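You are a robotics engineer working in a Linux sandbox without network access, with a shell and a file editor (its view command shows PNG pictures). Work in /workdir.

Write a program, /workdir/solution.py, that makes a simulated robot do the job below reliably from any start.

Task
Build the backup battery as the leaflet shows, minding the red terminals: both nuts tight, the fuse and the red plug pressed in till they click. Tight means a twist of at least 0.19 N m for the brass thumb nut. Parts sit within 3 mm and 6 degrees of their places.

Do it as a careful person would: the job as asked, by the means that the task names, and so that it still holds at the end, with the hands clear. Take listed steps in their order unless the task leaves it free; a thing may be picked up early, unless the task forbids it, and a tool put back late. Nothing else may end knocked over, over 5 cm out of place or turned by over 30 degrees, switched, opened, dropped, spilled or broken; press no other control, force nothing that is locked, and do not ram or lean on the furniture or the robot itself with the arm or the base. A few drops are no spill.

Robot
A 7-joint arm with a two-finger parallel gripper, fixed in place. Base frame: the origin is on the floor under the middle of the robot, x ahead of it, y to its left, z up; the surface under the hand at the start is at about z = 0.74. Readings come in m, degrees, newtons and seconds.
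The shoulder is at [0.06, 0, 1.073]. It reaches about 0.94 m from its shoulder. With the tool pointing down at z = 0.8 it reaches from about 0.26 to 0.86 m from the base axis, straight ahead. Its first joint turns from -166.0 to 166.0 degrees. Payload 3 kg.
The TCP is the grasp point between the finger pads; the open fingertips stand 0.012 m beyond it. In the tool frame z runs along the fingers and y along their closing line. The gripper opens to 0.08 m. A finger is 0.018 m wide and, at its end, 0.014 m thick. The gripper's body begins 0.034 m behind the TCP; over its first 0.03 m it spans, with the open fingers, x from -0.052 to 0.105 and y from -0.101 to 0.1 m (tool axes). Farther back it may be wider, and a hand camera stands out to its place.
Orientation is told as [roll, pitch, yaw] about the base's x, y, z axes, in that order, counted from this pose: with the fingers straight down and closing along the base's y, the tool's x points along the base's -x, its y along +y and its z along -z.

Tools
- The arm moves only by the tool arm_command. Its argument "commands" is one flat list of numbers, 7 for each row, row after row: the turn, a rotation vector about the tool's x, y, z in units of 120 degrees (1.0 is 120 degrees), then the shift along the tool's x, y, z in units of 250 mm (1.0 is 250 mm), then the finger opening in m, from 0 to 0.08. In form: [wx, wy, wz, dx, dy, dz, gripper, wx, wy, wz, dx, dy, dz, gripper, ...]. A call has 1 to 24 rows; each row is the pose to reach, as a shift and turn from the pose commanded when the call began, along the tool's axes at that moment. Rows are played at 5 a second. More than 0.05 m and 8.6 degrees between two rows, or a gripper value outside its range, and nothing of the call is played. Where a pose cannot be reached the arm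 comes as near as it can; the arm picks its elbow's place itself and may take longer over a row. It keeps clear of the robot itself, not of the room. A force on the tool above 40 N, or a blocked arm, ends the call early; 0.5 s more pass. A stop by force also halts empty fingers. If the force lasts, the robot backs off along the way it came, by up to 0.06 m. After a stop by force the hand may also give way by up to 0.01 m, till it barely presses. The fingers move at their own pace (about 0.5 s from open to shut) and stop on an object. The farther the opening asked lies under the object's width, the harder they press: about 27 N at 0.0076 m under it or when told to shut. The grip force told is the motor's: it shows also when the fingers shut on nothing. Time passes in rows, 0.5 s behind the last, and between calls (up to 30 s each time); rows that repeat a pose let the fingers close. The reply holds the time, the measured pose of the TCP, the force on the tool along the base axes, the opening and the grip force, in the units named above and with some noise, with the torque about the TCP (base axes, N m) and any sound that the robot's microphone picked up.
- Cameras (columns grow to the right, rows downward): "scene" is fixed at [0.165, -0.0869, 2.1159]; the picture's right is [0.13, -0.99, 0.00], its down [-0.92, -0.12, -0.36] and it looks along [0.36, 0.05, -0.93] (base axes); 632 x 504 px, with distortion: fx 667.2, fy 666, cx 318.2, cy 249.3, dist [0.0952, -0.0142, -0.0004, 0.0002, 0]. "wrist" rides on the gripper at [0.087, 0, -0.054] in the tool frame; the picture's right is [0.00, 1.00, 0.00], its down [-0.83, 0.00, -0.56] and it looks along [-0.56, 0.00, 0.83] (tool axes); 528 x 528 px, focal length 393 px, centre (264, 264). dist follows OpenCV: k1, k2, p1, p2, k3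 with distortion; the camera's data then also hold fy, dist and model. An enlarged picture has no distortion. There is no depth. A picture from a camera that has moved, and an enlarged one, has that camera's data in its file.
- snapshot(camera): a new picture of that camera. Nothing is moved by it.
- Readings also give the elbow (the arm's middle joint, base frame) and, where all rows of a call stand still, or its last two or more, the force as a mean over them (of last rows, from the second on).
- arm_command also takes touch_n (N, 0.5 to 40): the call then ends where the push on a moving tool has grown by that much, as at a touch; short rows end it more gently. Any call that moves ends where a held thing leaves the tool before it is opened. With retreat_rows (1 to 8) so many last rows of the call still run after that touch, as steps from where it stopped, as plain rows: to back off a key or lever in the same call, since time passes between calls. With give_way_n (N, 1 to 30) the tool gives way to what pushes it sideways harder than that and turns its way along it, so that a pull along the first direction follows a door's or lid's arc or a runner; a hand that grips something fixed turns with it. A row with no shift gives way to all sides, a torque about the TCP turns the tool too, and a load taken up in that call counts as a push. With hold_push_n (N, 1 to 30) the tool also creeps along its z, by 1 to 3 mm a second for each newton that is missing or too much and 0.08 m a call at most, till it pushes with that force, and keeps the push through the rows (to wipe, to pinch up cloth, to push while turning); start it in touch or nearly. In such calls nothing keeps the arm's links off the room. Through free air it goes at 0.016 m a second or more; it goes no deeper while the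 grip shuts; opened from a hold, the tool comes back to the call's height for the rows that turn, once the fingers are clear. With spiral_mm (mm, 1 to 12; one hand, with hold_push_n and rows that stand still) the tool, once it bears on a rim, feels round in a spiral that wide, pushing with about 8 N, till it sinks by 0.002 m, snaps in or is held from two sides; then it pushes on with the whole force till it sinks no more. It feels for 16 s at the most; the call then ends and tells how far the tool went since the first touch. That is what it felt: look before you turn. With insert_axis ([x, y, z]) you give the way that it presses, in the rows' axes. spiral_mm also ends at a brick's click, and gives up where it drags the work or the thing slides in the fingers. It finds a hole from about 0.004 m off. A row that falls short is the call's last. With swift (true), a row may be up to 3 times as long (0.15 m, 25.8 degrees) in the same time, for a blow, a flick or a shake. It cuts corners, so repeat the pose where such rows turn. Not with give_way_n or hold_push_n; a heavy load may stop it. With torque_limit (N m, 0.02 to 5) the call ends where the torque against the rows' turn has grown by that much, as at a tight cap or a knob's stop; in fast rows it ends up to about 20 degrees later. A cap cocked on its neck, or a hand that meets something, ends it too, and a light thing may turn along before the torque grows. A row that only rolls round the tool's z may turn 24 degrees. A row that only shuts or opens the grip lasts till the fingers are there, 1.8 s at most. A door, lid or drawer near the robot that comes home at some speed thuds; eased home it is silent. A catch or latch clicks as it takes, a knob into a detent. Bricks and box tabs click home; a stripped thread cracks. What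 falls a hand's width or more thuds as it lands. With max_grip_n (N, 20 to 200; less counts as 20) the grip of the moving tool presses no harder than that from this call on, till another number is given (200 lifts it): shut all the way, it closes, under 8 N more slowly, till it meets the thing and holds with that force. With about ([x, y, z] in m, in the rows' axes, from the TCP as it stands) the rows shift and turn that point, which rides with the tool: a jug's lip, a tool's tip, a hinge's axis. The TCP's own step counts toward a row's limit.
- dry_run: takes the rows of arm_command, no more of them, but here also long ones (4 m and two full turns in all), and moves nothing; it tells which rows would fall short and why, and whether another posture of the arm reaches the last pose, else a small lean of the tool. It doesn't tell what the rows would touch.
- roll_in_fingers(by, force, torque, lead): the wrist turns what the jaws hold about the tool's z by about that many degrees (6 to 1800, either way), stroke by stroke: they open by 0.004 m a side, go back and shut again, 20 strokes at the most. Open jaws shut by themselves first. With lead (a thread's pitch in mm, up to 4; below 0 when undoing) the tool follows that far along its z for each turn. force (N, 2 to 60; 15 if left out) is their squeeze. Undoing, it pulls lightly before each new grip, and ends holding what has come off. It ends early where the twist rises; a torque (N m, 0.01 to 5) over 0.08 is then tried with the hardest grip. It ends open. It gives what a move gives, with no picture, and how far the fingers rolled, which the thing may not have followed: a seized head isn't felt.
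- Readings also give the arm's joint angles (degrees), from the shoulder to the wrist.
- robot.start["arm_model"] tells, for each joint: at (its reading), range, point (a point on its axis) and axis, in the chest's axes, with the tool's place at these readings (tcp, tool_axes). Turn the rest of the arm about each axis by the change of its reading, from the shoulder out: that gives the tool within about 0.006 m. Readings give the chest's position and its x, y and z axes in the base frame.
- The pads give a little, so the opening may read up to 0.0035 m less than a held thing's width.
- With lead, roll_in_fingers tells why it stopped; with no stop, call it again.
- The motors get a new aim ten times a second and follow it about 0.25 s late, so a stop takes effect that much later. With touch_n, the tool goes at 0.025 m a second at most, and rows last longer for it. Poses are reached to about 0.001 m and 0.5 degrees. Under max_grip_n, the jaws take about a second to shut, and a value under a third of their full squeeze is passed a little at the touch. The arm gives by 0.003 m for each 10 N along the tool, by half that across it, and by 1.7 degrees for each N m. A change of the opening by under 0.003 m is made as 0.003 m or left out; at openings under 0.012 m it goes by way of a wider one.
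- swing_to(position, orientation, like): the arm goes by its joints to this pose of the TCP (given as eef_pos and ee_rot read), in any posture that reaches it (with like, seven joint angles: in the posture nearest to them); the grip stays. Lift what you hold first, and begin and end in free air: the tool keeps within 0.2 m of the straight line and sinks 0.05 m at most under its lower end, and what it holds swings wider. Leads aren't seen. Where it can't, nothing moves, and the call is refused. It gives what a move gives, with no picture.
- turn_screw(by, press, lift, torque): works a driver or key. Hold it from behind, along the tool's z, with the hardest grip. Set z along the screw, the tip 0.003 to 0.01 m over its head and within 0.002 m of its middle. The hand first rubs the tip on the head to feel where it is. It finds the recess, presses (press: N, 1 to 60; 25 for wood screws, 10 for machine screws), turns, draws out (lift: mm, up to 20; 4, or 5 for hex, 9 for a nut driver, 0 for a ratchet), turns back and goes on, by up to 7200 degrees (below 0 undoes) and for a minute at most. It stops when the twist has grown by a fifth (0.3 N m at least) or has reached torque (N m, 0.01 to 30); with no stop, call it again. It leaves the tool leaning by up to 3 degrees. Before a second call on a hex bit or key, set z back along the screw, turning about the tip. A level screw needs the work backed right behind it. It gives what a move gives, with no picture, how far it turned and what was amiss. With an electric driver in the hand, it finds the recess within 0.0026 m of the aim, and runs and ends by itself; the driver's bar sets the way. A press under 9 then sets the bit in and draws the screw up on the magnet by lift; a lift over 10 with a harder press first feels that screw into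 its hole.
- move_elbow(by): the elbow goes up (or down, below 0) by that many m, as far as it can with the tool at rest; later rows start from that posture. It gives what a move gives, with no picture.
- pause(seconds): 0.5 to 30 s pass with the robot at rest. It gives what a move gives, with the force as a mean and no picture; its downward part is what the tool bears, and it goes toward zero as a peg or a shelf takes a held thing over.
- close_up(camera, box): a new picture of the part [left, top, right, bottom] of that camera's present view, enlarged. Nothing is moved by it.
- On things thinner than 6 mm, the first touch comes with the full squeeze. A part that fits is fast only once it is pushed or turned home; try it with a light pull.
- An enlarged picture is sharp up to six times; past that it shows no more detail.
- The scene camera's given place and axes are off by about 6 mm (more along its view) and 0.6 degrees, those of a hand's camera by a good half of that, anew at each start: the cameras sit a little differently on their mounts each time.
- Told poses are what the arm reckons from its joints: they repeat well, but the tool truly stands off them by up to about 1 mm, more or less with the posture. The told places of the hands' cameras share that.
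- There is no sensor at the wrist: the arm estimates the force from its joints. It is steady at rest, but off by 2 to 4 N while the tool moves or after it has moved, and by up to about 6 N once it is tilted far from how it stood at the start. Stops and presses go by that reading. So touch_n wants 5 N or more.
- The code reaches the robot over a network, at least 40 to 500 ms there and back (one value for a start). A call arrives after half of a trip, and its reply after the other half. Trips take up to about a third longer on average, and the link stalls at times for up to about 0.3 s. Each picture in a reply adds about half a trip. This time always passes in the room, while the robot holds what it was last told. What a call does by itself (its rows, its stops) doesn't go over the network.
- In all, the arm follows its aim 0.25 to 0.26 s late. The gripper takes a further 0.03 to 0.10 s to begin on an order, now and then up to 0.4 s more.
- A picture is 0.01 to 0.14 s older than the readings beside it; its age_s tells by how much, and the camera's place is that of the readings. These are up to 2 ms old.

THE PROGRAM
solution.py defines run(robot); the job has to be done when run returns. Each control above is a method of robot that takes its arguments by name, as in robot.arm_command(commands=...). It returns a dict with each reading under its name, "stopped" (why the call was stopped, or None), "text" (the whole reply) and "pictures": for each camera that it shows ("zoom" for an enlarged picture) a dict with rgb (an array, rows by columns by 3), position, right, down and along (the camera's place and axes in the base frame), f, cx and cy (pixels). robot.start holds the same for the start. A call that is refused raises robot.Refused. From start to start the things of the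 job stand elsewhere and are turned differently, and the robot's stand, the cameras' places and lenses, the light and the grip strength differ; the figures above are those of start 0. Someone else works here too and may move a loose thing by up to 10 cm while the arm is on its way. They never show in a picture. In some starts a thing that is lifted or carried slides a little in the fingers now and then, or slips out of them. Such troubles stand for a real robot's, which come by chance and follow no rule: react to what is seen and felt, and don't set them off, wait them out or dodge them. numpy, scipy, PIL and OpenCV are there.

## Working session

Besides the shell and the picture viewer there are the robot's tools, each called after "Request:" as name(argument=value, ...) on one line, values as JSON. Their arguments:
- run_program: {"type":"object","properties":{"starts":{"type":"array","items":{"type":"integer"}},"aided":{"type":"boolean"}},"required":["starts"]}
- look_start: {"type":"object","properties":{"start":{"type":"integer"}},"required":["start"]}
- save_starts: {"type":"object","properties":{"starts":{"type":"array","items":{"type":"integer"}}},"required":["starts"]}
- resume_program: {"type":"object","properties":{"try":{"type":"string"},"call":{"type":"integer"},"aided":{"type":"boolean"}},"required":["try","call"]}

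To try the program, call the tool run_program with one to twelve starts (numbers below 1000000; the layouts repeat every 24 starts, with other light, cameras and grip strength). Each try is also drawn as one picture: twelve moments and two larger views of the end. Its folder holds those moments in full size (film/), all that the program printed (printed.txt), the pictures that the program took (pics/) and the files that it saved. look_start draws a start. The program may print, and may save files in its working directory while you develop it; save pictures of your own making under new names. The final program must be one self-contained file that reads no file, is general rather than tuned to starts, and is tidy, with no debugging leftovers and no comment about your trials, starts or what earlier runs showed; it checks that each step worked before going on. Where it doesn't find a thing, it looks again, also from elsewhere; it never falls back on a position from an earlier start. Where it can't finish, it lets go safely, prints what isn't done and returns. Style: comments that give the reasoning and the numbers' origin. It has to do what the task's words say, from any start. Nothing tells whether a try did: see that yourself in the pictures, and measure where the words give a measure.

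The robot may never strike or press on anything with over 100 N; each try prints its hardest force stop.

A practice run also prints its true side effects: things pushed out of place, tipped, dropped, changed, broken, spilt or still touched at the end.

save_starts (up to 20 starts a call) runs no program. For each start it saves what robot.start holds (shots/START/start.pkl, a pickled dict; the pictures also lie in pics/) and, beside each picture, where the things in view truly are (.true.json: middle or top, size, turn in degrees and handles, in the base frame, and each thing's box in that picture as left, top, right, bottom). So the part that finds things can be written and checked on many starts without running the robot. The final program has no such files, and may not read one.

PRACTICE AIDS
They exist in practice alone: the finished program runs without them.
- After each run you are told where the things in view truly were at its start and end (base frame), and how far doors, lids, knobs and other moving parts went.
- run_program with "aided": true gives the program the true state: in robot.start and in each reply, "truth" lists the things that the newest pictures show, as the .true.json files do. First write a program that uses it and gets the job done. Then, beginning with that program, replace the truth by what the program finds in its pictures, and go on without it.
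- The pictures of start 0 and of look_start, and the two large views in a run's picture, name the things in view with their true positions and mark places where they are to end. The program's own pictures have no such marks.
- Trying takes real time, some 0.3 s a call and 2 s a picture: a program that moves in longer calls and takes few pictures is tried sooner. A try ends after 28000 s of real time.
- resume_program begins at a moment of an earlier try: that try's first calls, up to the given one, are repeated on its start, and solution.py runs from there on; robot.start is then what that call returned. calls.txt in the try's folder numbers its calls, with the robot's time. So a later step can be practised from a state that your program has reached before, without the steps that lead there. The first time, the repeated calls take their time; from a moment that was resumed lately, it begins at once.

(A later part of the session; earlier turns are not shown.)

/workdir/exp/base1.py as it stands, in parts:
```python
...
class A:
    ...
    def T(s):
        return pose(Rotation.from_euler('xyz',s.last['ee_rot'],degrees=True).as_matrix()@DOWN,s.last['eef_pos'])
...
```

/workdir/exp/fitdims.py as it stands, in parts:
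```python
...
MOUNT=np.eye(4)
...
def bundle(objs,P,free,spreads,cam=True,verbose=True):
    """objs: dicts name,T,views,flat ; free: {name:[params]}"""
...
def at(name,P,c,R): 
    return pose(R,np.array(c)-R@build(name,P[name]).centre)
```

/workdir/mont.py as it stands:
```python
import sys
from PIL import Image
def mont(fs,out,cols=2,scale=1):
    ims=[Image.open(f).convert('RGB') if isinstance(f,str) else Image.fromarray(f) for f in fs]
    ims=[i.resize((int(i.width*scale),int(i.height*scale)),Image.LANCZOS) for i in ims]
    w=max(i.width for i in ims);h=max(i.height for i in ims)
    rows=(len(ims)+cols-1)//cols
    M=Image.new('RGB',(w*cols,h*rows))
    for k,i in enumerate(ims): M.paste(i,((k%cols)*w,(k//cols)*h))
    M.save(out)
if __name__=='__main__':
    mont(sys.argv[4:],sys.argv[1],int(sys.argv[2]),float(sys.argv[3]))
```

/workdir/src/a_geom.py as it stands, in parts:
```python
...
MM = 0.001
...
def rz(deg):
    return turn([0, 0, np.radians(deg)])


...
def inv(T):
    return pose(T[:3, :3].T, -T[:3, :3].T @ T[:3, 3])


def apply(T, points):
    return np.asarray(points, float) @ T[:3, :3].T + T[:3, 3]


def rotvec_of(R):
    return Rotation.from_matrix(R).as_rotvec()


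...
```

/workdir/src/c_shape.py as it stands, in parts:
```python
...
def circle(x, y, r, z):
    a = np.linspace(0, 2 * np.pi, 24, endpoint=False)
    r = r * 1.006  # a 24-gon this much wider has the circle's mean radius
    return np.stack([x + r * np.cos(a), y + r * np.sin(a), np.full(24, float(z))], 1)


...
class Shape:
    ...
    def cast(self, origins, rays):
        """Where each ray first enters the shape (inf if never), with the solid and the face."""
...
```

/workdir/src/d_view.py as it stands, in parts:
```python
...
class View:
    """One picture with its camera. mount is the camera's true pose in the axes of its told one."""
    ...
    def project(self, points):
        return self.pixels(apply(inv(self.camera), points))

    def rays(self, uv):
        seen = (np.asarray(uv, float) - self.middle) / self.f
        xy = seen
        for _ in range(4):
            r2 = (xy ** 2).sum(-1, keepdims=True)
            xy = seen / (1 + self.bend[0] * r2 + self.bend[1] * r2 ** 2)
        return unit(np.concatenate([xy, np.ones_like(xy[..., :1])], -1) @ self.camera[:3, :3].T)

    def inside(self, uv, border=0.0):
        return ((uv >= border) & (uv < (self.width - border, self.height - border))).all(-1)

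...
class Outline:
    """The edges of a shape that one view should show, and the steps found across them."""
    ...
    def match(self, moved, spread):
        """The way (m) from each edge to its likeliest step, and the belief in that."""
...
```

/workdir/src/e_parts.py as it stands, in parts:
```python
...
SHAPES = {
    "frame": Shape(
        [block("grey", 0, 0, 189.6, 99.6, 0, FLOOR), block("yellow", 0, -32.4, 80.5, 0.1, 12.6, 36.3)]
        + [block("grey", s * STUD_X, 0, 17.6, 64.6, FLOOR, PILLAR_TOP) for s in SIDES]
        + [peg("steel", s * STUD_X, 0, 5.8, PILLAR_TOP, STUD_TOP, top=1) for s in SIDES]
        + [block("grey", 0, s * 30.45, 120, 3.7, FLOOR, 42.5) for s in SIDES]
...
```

```bash
cd /workdir; python3 -c "
import pickle
from mont import mont
o,t=pickle.load(open('tmp/survey_31.pkl','rb'))
mont([v['pic']['rgb'] for v in o],'tmp/a.png',5,.65)"
```

```text
(no output)
```

View /workdir/tmp/a.png

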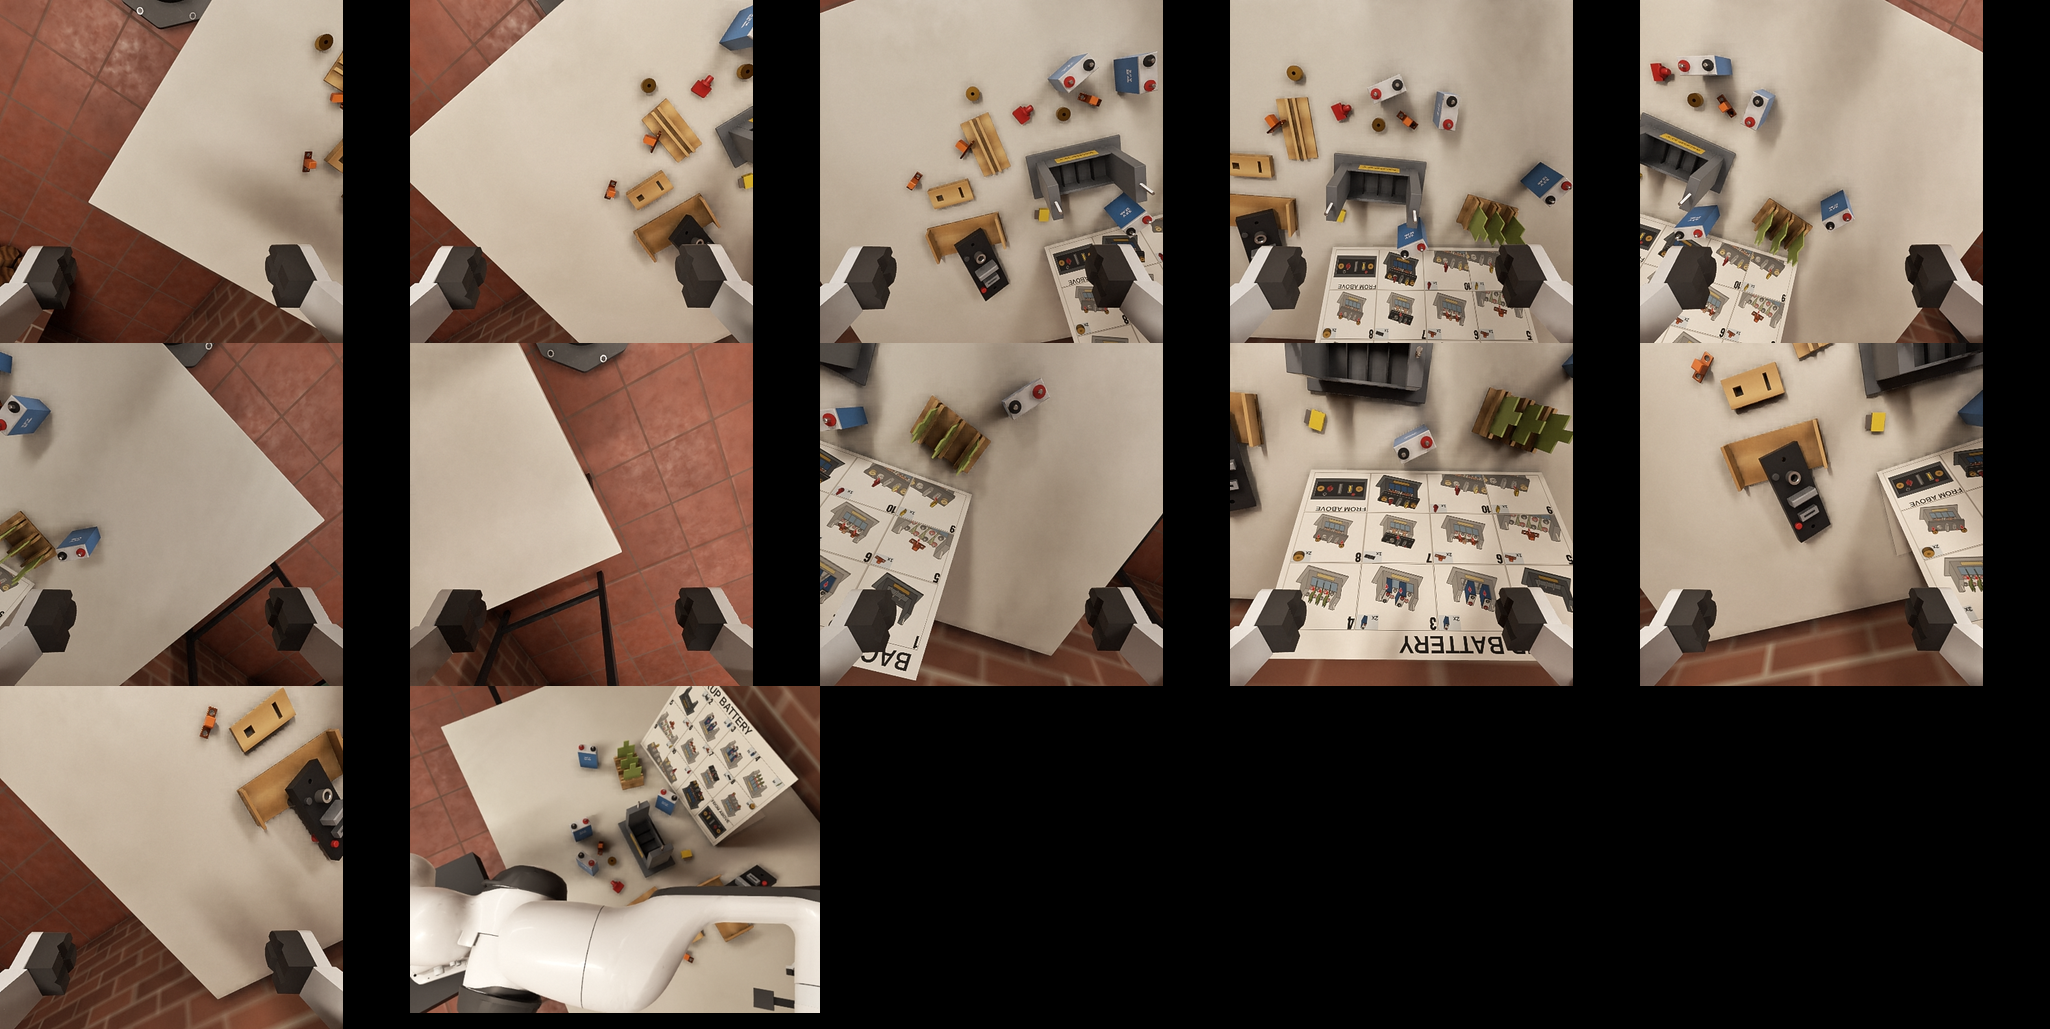

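```bash
cd /workdir
cat > tmp/t5.py <<'E'
exec(open('exp/fitdims.py').read())
V=pickle.load(open('tmp/views0.pkl','rb'))
for v in V:
    if v['name']=='full': full=View(v['pic'],MOUNT); continue
    if v['k'] not in (1,5,8,9): continue
    z=View(v['pic'],MOUNT)
    uv=np.stack(np.meshgrid(np.arange(10,520,8.),np.arange(10,520,8.)),-1).reshape(-1,2)
    w=full.project(z.eye+z.rays(uv));ok=full.inside(w,1)
    a=z.rgb[uv[ok,1].astype(int),uv[ok,0].astype(int)].astype(float);b=full.rgb[w[ok,1].astype(int),w[ok,0].astype(int)].astype(float)
    print(v['k'],v['name'],np.median(a/(b+1e-3),0).round(2),np.percentile(full.rgb.reshape(-1,3),75,axis=0))
for s in (0,1,27,6,31,8,35):
    o,t=pickle.load(open(f'tmp/survey_{s}.pkl','rb'))
    print(s,[tuple(np.percentile(v['pic']['rgb'].reshape(-1,3),80,axis=0).astype(int).tolist()) for v in o[1::2]])
E
python3 tmp/t5.py
```

```text
1 frame [1.05 1.05 1.05] [206. 193. 177.]
1 nut [1.08 1.08 1.08] [206. 193. 177.]
1 fuse [1.03 1.03 1.04] [206. 193. 177.]
5 cell [1.03 1.03 1.03] [213. 201. 185.]
5 rack [1.06 1.07 1.07] [213. 201. 185.]
5 nut [1. 1. 1.] [213. 201. 185.]
5 fuse [0.94 0.95 0.95] [213. 201. 185.]
8 link [0.99 0.99 0.99] [212. 200. 182.]
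8 plug [1.14 1.14 1.14] [212. 200. 182.]
8 rail [0.99 0.99 0.99] [212. 200. 182.]
8 block [1.05 1.06 1.06] [212. 200. 182.]
9 link [1.04 1.05 1.05] [212. 199. 182.]
9 plug [1.04 1.04 1.05] [212. 199. 182.]
9 rail [0.97 0.97 0.97] [212. 199. 182.]
9 block [1.03 1.04 1.04] [212. 199. 182.]
0 [(202, 188, 171), (224, 210, 191), (190, 177, 162), (192, 178, 163), (191, 177, 158), (188, 174, 157)]
1 [(195, 184, 169), (199, 187, 172), (186, 175, 160), (192, 181, 167), (166, 154, 139), (115, 74, 61)]
27 [(203, 198, 188), (206, 202, 193), (196, 192, 183), (196, 187, 175), (193, 188, 179), (215, 205, 193)]
6 [(225, 207, 183), (209, 193, 169), (192, 176, 154), (175, 157, 136), (207, 190, 166)]
31 [(213, 198, 179), (198, 184, 166), (173, 159, 143), (188, 173, 156), (202, 184, 163), (220, 207, 189)]
8 [(197, 192, 173), (189, 184, 166), (182, 176, 158), (170, 161, 142), (199, 193, 173)]
35 [(218, 202, 184), (189, 175, 159), (203, 187, 168), (188, 174, 159), (175, 158, 141), (185, 177, 164)]
```

```bash
cd /workdir; cat > exp/label.py <<'E'
exec(open('/workdir/exp/fitdims.py').read())
exec(open('/workdir/src/e_parts.py').read())
build=lambda n,p:SHAPES[n]
P={n:{} for n in SHAPES}
def white_of(views):
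    px=np.concatenate([v.rgb[::4,::4].reshape(-1,3) for v in views]).astype(float)
    g=px[:,1];px=px[(g>np.percentile(g,65))&(g<np.percentile(g,95))]
    return np.median(px,0)
def labels(v,objs,step=1):
    uv=np.stack(np.meshgrid(np.arange(0,528,step),np.arange(0,528,step)),-1)+.5
    rays=v.rays(uv.reshape(-1,2));D=np.full(len(rays),np.inf);L=np.full(len(rays),'',dtype='U16')
    for o in objs:
        S=SHAPES[o['name']];T=o['T'];m=apply(T,S.centre)-v.eye
        near=np.nonzero(np.linalg.norm(np.cross(rays,m),axis=1)<S.radius)[0]
        for ch in np.array_split(near,len(near)//8000+1):
            if not len(ch): continue
            d,s,f=S.cast(apply(inv(T),v.eye),rays[ch]@T[:3,:3]);b=d<D[ch]
            D[ch[b]]=d[b];L[ch[b]]=S.colours[s[b]]
    return L.reshape(uv.shape[:2]),uv
def quality(name,T,views,sp=1):
    w=[];
    for v in views:
        ol=Outline(SHAPES[name],T,v,.003)
        if len(ol.uv): w.append(ol.match(np.zeros(len(ol.uv)),sp*MM)[1])
    return np.concatenate(w).mean() if w else 0
E
cat > tmp/t6.py <<'E'
exec(open('exp/label.py').read())
import json
data={}
def collect(views,objs,white,step,rows=370):
    for v in views:
        L,uv=labels(v,objs,step);rgb=v.rgb[::step,::step].astype(float)/white
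        for c in np.unique(L):
            m=cv2.erode((L==c).astype(np.uint8),np.ones((3,3)))>0
            if rows: m[rows//step:]=0
            if c=='':
                continue
            px=rgb[m];data.setdefault(str(c),[]).append(px[np.random.permutation(len(px))[:600]])
for s in (0,1,27,6,31,8,35):
    o,t=pickle.load(open(f'tmp/survey_{s}.pkl','rb'));MOUNT[:]=np.eye(4)
    t=json.load(open(f'shots/{s%24}/pics/000_scene.true.json'))['things']
    views=[View(v['pic'],MOUNT) for v in o if v['name']=='full'];white=white_of(views)
    objs=[]
    for it in t:
        n=it['name'].split()[-1];y=it['yaw'];tl=it['tilt']
        Rs=[rz(y)] if tl<=1 else [rz(y+a)@f(b*tl) for a in (0,180) for b in(1,-1) for f in (rx,ry)]
        vs=[v for v in views if v.inside(v.project(np.array(it['centre'])),30) and v.project(np.array(it['centre']))[1]<360]
        objs.append(dict(name=n,Ts=[at(n,P,it['centre'],R) for R in Rs],views=vs,flat=2 if tl==0 else 0));objs[-1]['T']=objs[-1]['Ts'][0]
    bundle([q for q in objs if q['flat'] and q['views']],P,{},[4,3,2,1.5,1,1],verbose=False)
    for q in objs:
        if q['views'] and not q['flat']: q['T']=max(q['Ts'],key=lambda T:quality(q['name'],T,q['views']))
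    if s==0: objs+=[dict(name=n,T=T,views=[]) for n,T in pickle.load(open('tmp/fit2.pkl','rb'))[2][-4:]]
    print(s,white,np.degrees(rotvec_of(MOUNT[:3,:3])).round(2),(MOUNT[:3,3]*1e3).round(1),[(q['name'][:2],round(float(quality(q['name'],q['T'],q['views'])),2)) for q in objs])
    pickle.dump((MOUNT.copy(),white,[(q['name'],q['T']) for q in objs]),open(f'tmp/surveyfit_{s}.pkl','wb'))
    collect(views,objs,white,2)
    if s==0:
        V=pickle.load(open('tmp/views0.pkl','rb'))+pickle.load(open('tmp/views1.pkl','rb'))
        collect([View(v['pic'],MOUNT) for v in V if v['name'] not in('full','hand','fing') and v['k'] not in (13,14,15,16)],objs,white,5,0)
data={k:np.concatenate(v) for k,v in data.items()}
pickle.dump(data,open('tmp/colours0.pkl','wb'))
E
python3 tmp/t6.py 2>&1 | grep -v Warn
cat > tmp/t7.py <<'E'
import pickle,numpy as np,cv2
from mont import mont
data=pickle.load(open('tmp/colours0.pkl','rb'))
ims=[]
for ax in (0,1):
  im=np.full((700,900,3),255,np.uint8)
  for i,(k,px) in enumerate(data.items()):
    px=px[np.random.permutation(len(px))[:2500]];q=np.log(px+.05);u=q[:,0]-q[:,1];v=q[:,2]-q[:,1];l=np.log(px.max(1)+.05)
    c=cv2.applyColorMap(np.uint8([[i*255//len(data)]]),cv2.COLORMAP_TURBO)[0,0].tolist()
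    X=(u+1)*280;Y=(v+2)*230 if ax==0 else (.5-l)*220
    for x,y in zip(X,Y): cv2.circle(im,(int(x),int(y)),1,c,-1)
    cv2.putText(im,k,(int(np.median(X)),int(np.median(Y))),0,.6,(0,0,0),2)
    if ax==0: print(k,len(data[k]),np.percentile(np.stack([u,v,l],1),[10,50,90],axis=0).T.round(2).tolist())
  ims.append(im)
mont(ims,'tmp/a.png',2,.9)
E
PYTHONPATH=. python3 tmp/t7.py
```

```text
0 [201. 187. 170.] [-0.25  0.41  0.17] [-4.1  0.5  2. ] [('fr', 0.56), ('ce', 0.55), ('ce', 0.68), ('ce', 0.65), ('ce', 0.66), ('di', 0.44), ('li', 0.64), ('di', 0.42), ('li', 0.55), ('di', 0.48), ('li', 0.56), ('li', 0.58), ('nu', 0.68), ('nu', 0.67), ('fu', 0.66), ('pl', 0.6), ('ho', 0.0), ('ra', 0.0), ('st', 0.0), ('ra', 0.0)]
1 [184. 172. 158.] [ 0.34 -0.6   0.2 ] [ 2.6  3.6 -1.8] [('fr', 0.63), ('ce', 0.57), ('ce', 0.6), ('ce', 0.56), ('ce', 0.55), ('di', 0.47), ('li', 0.58), ('di', 0.3), ('li', 0.48), ('di', 0.41), ('li', 0.57), ('li', 0.41), ('nu', 0.6), ('nu', 0.58), ('fu', 0.29), ('pl', 0.44)]
27 [208. 203. 193.] [ 0.11 -0.12  0.07] [-0.9  6.3 -1.7] [('fr', 0.53), ('ce', 0.61), ('ce', 0.5), ('ce', 0.26), ('ce', 0.2), ('di', 0.35), ('li', 0.43), ('di', 0.36), ('li', 0.45), ('di', 0.42), ('li', 0.28), ('li', 0.55), ('nu', 0.66), ('nu', 0.62), ('fu', 0.58), ('pl', 0.54)]
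6 [203. 187. 163.] [-0.11 -0.07  0.21] [ 0.8 -0.8  6.6] [('fr', 0.64), ('ce', 0.6), ('ce', 0.0), ('ce', 0.6), ('ce', 0.6), ('di', 0.0), ('li', 0.56), ('di', 0.44), ('li', 0.61), ('di', 0.46), ('li', 0.42), ('li', 0.44), ('nu', 0.76), ('nu', 0.74), ('fu', 0.51), ('pl', 0.6)]
31 [201. 186. 167.] [ 0.05 -0.2   0.54] [ 0.5  3.4 -2.3] [('fr', 0.56), ('ce', 0.58), ('ce', 0.6), ('ce', 0.6), ('ce', 0.57), ('di', 0.33), ('li', 0.62), ('di', 0.31), ('li', 0.59), ('di', 0.33), ('li', 0.27), ('li', 0.36), ('nu', 0.71), ('nu', 0.71), ('fu', 0.44), ('pl', 0.29)]
8 [189. 183. 164.] [ 0.49  0.35 -0.14] [-4.1  5.6 -6.3] [('fr', 0.0), ('ce', 0.61), ('ce', 0.54), ('ce', 0.57), ('ce', 0.57), ('di', 0.0), ('li', 0.38), ('di', 0.37), ('li', 0.59), ('di', 0.32), ('li', 0.54), ('li', 0.32), ('nu', 0.74), ('nu', 0.68), ('fu', 0.51), ('pl', 0.42)]
35 [196. 181. 164.] [ 0.25 -0.08 -0.31] [ 6.4 -0.3  3.5] [('fr', 0.51), ('ce', 0.46), ('ce', 0.52), ('ce', 0.56), ('ce', 0.51), ('di', 0.35), ('li', 0.44), ('di', 0.41), ('li', 0.39), ('di', 0.31), ('li', 0.42), ('li', 0.31), ('nu', 0.51), ('nu', 0.59), ('fu', 0.21), ('pl', 0.28)]Traceback (most recent call last):
  File "/workdir/tmp/t7.py", line 1, in <module>
    import pickle,numpy as np,cv2
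ModuleNotFoundError: No module named 'cv2'
```

View /workdir/tmp/a.png

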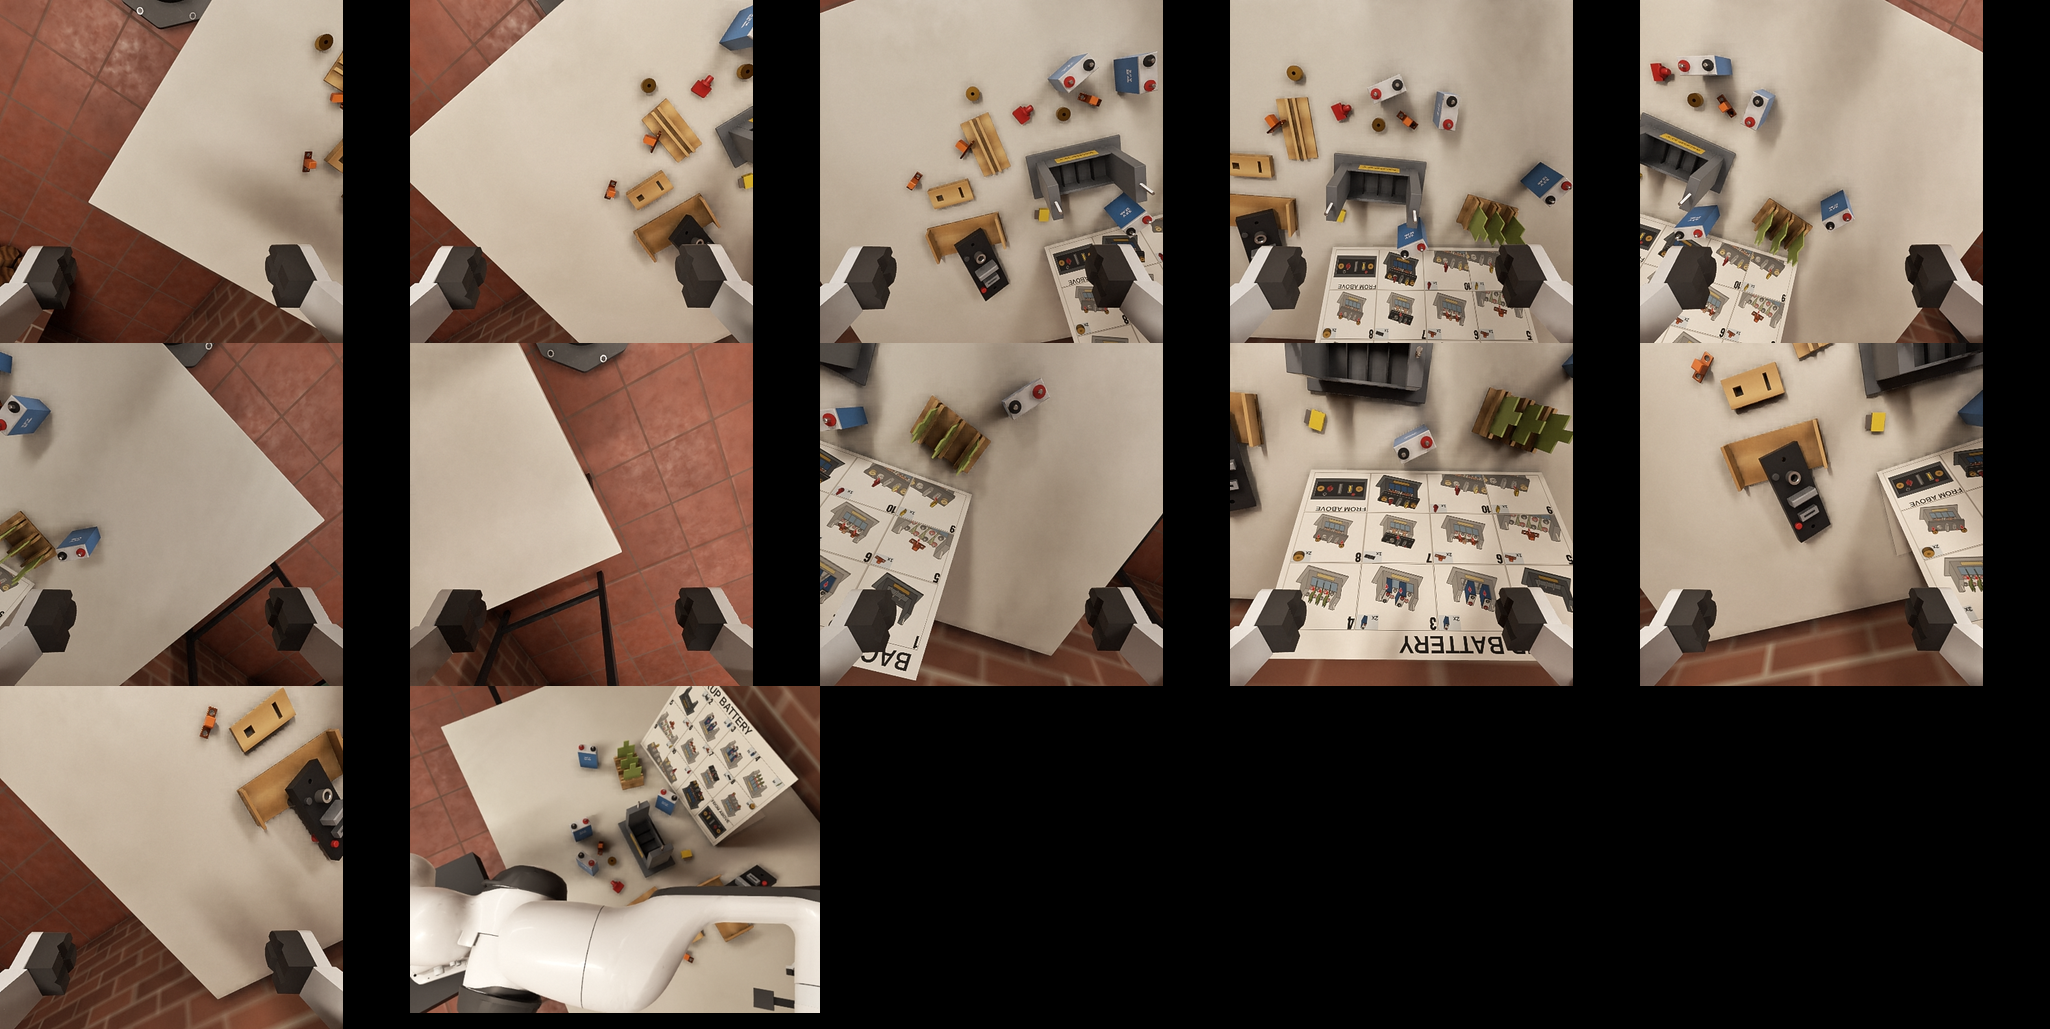

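```bash
cd /workdir; sed -i '1i import sys;sys.path.insert(0,".")' tmp/t7.py; python3 tmp/t7.py
```

```text
copper 5251 [[0.08, 0.56, 1.0], [-0.66, -0.44, -0.05], [-1.24, -0.64, 0.0]]
orange 5767 [[0.45, 0.6, 0.7], [-0.85, -0.62, -0.41], [-0.38, -0.01, 0.17]]
red 7365 [[0.61, 1.05, 1.29], [-0.12, -0.06, 0.01], [-0.52, -0.09, 0.13]]
wood 20950 [[0.14, 0.23, 0.33], [-0.52, -0.39, -0.31], [-0.92, -0.17, 0.1]]
black 19205 [[0.01, 0.06, 0.13], [-0.06, -0.0, 0.03], [-1.85, -1.5, -1.03]]
brass 7879 [[0.25, 0.33, 0.55], [-1.02, -0.89, -0.58], [-1.03, -0.63, -0.16]]
grey 36411 [[-0.04, -0.01, 0.05], [-0.02, 0.04, 0.07], [-1.56, -0.78, -0.37]]
silver 5431 [[-0.02, -0.01, 0.03], [0.01, 0.04, 0.05], [-1.16, -0.5, -0.15]]
yellow 6512 [[0.07, 0.09, 0.17], [-1.13, -1.05, -0.8], [-0.23, 0.09, 0.17]]
blue 24514 [[-0.45, -0.33, -0.13], [0.2, 0.33, 0.4], [-0.68, -0.29, -0.06]]
green 12437 [[-0.09, -0.06, 0.14], [-0.76, -0.61, -0.47], [-1.13, -0.74, -0.28]]
steel 5634 [[0.0, 0.06, 0.16], [-0.08, -0.02, 0.02], [-1.15, -0.44, -0.11]]
white 10992 [[-0.02, -0.01, 0.01], [0.02, 0.04, 0.05], [-0.16, 0.02, 0.17]]
```

View /workdir/tmp/a.png

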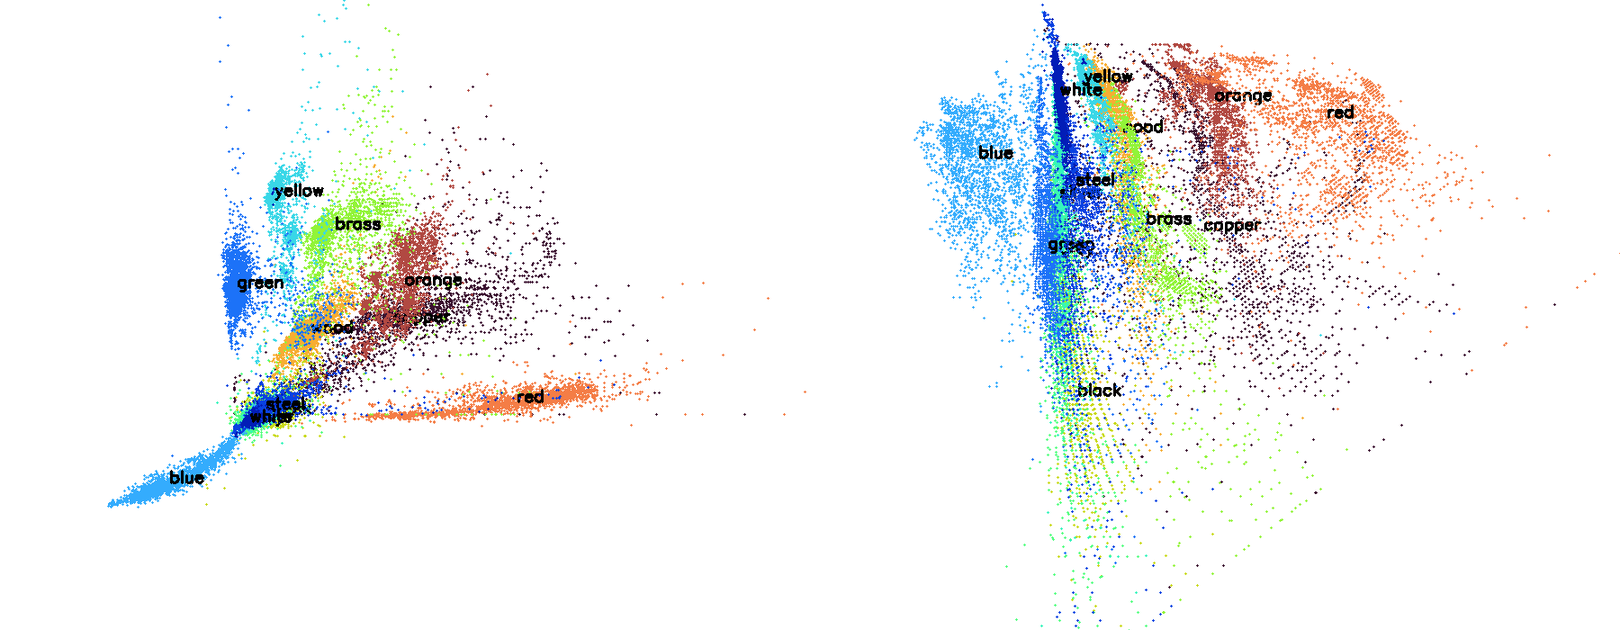

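```bash
cd /workdir
cat > tmp/t8.py <<'E'
exec(open('exp/label.py').read())
data=pickle.load(open('tmp/colours0.pkl','rb'));tab=[];fl=[];sh=[]
for s in (0,1,27,6,31,8,35):
    o,t=pickle.load(open(f'tmp/survey_{s}.pkl','rb'));M,white,objs=pickle.load(open(f'tmp/surveyfit_{s}.pkl','rb'));MOUNT[:]=M
    for v in o[:-1]:
        v=View(v['pic'],MOUNT)
        L,uv=labels(v,[dict(name=n,T=T) for n,T in objs],3);rgb=v.rgb[::3,::3].astype(float)/white
        r=v.rays(uv);p=v.eye+r*((.74-v.eye[2])/r[...,2:])
        free=cv2.erode((L=='').astype(np.uint8),np.ones((3,3)))>0;free[120:]=0
        q=np.log(rgb+.05);u=q[...,0]-q[...,1];w=q[...,2]-q[...,1]
        rr=np.hypot(p[...,0],p[...,1])
        t_=free&(rr>.4)&(rr<.78)&(u<.13+.1*(rgb[...,1]<.5))&(w>-.17)&(u>-.08)
        f_=free&(u>.2)&(w>-.25)&(cv2.erode((u>.2).astype(np.uint8),np.ones((15,15)))>0)
        for lst,m in((tab,t_&(rgb[...,1]>.72)),(sh,t_&(rgb[...,1]<=.8)),(fl,f_)):
            px=rgb[m];lst.append(px[np.random.permutation(len(px))[:300]])
data.update(table=np.concatenate(tab),shadow=np.concatenate(sh),floor=np.concatenate(fl))
pickle.dump(data,open('tmp/colours1.pkl','wb'))
E
python3 tmp/t8.py 2>&1 | grep -v Warn
cat > exp/fitcol.py <<'E'
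import pickle,numpy as np,sys
data=pickle.load(open(sys.argv[1],'rb'))
share=dict(table=.6,shadow=.12,floor=.05,wood=.06,grey=.04,black=.02,blue=.02,green=.01,white=.005,silver=.005,steel=.005,red=.004,yellow=.004,orange=.003,copper=.003,brass=.003)
lines=[]
for k in share:
    px=data[k];q=np.log(px+.05);X=np.stack([q[:,0]-q[:,1],q[:,2]-q[:,1],np.log(px.max(1)+.05)],1)
    m=np.median(X,0);C=np.cov(X.T)
    for i in range(30):
        d=((X-m)@np.linalg.inv(C)*(X-m)).sum(1);w=(3+3)/(3+d);m=w@X/w.sum();C=((X-m).T*w)@(X-m)/len(X)
    C=C*1.3+np.diag([.015,.015,.06])**2
    s=np.sqrt(np.diag(C));R=C/s/s[:,None]
    f=lambda a,n=2:'('+', '.join(f'{x:.{n}f}'.replace('-0.00','0.00') if abs(x)<.005 else f'{x:.{n}f}' for x in a)+')'
    lines.append(f'    "{k}": ({share[k]}, {f(m)}, {f(s,3)}, {f([R[0,1],R[0,2],R[1,2]])}),')
open('/workdir/src/f0_colours.py','w').write('''
# ---------------------------------------------------------------- colours
# Each surface as a heavy-tailed cloud in (log red/green, log blue/green, log brightness), with the
# table top as white. Per surface: its share of a picture, then the cloud's middle, spreads and
# correlations, measured on pictures of the parts in light and shade.

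SURFACES = {
'''+'\n'.join(lines)+'\n}\n')
print('\n'.join(lines))
E
python3 exp/fitcol.py tmp/colours1.pkl
```

```text
    "table": (0.6, (0.00, 0.00, 0.04), (0.018, 0.020, 0.102), (-0.22, -0.31, 0.35)),
    "shadow": (0.12, (0.04, -0.04, -0.25), (0.026, 0.024, 0.139), (-0.36, -0.36, 0.16)),
    "floor": (0.05, (0.39, -0.13, -0.29), (0.076, 0.054, 0.199), (-0.83, -0.68, 0.72)),
    "wood": (0.06, (0.22, -0.39, -0.18), (0.066, 0.072, 0.330), (-0.74, -0.74, 0.51)),
    "grey": (0.04, (-0.01, 0.04, -0.75), (0.030, 0.031, 0.386), (-0.43, -0.37, 0.26)),
    "black": (0.02, (0.06, 0.00, -1.46), (0.044, 0.037, 0.280), (-0.30, -0.49, 0.30)),
    "blue": (0.02, (-0.34, 0.33, -0.33), (0.115, 0.072, 0.237), (-0.91, -0.23, 0.17)),
    "green": (0.01, (-0.06, -0.63, -0.71), (0.049, 0.100, 0.302), (0.10, -0.33, 0.62)),
    "white": (0.005, (-0.01, 0.04, 0.03), (0.019, 0.018, 0.127), (-0.17, -0.45, 0.29)),
    "silver": (0.005, (-0.01, 0.04, -0.45), (0.023, 0.021, 0.306), (-0.30, -0.35, 0.36)),
    "steel": (0.005, (0.07, -0.02, -0.42), (0.057, 0.036, 0.305), (-0.69, -0.40, 0.50)),
    "red": (0.004, (1.01, -0.05, -0.08), (0.265, 0.050, 0.224), (-0.81, -0.51, 0.56)),
    "yellow": (0.004, (0.09, -1.05, 0.10), (0.031, 0.085, 0.117), (0.22, -0.58, -0.34)),
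    "orange": (0.003, (0.59, -0.64, -0.04), (0.094, 0.167, 0.207), (-0.57, -0.62, -0.09)),
    "copper": (0.003, (0.56, -0.40, -0.59), (0.308, 0.219, 0.475), (-0.88, -0.36, 0.12)),
    "brass": (0.003, (0.35, -0.89, -0.52), (0.109, 0.129, 0.353), (-0.44, -0.77, 0.17)),
```

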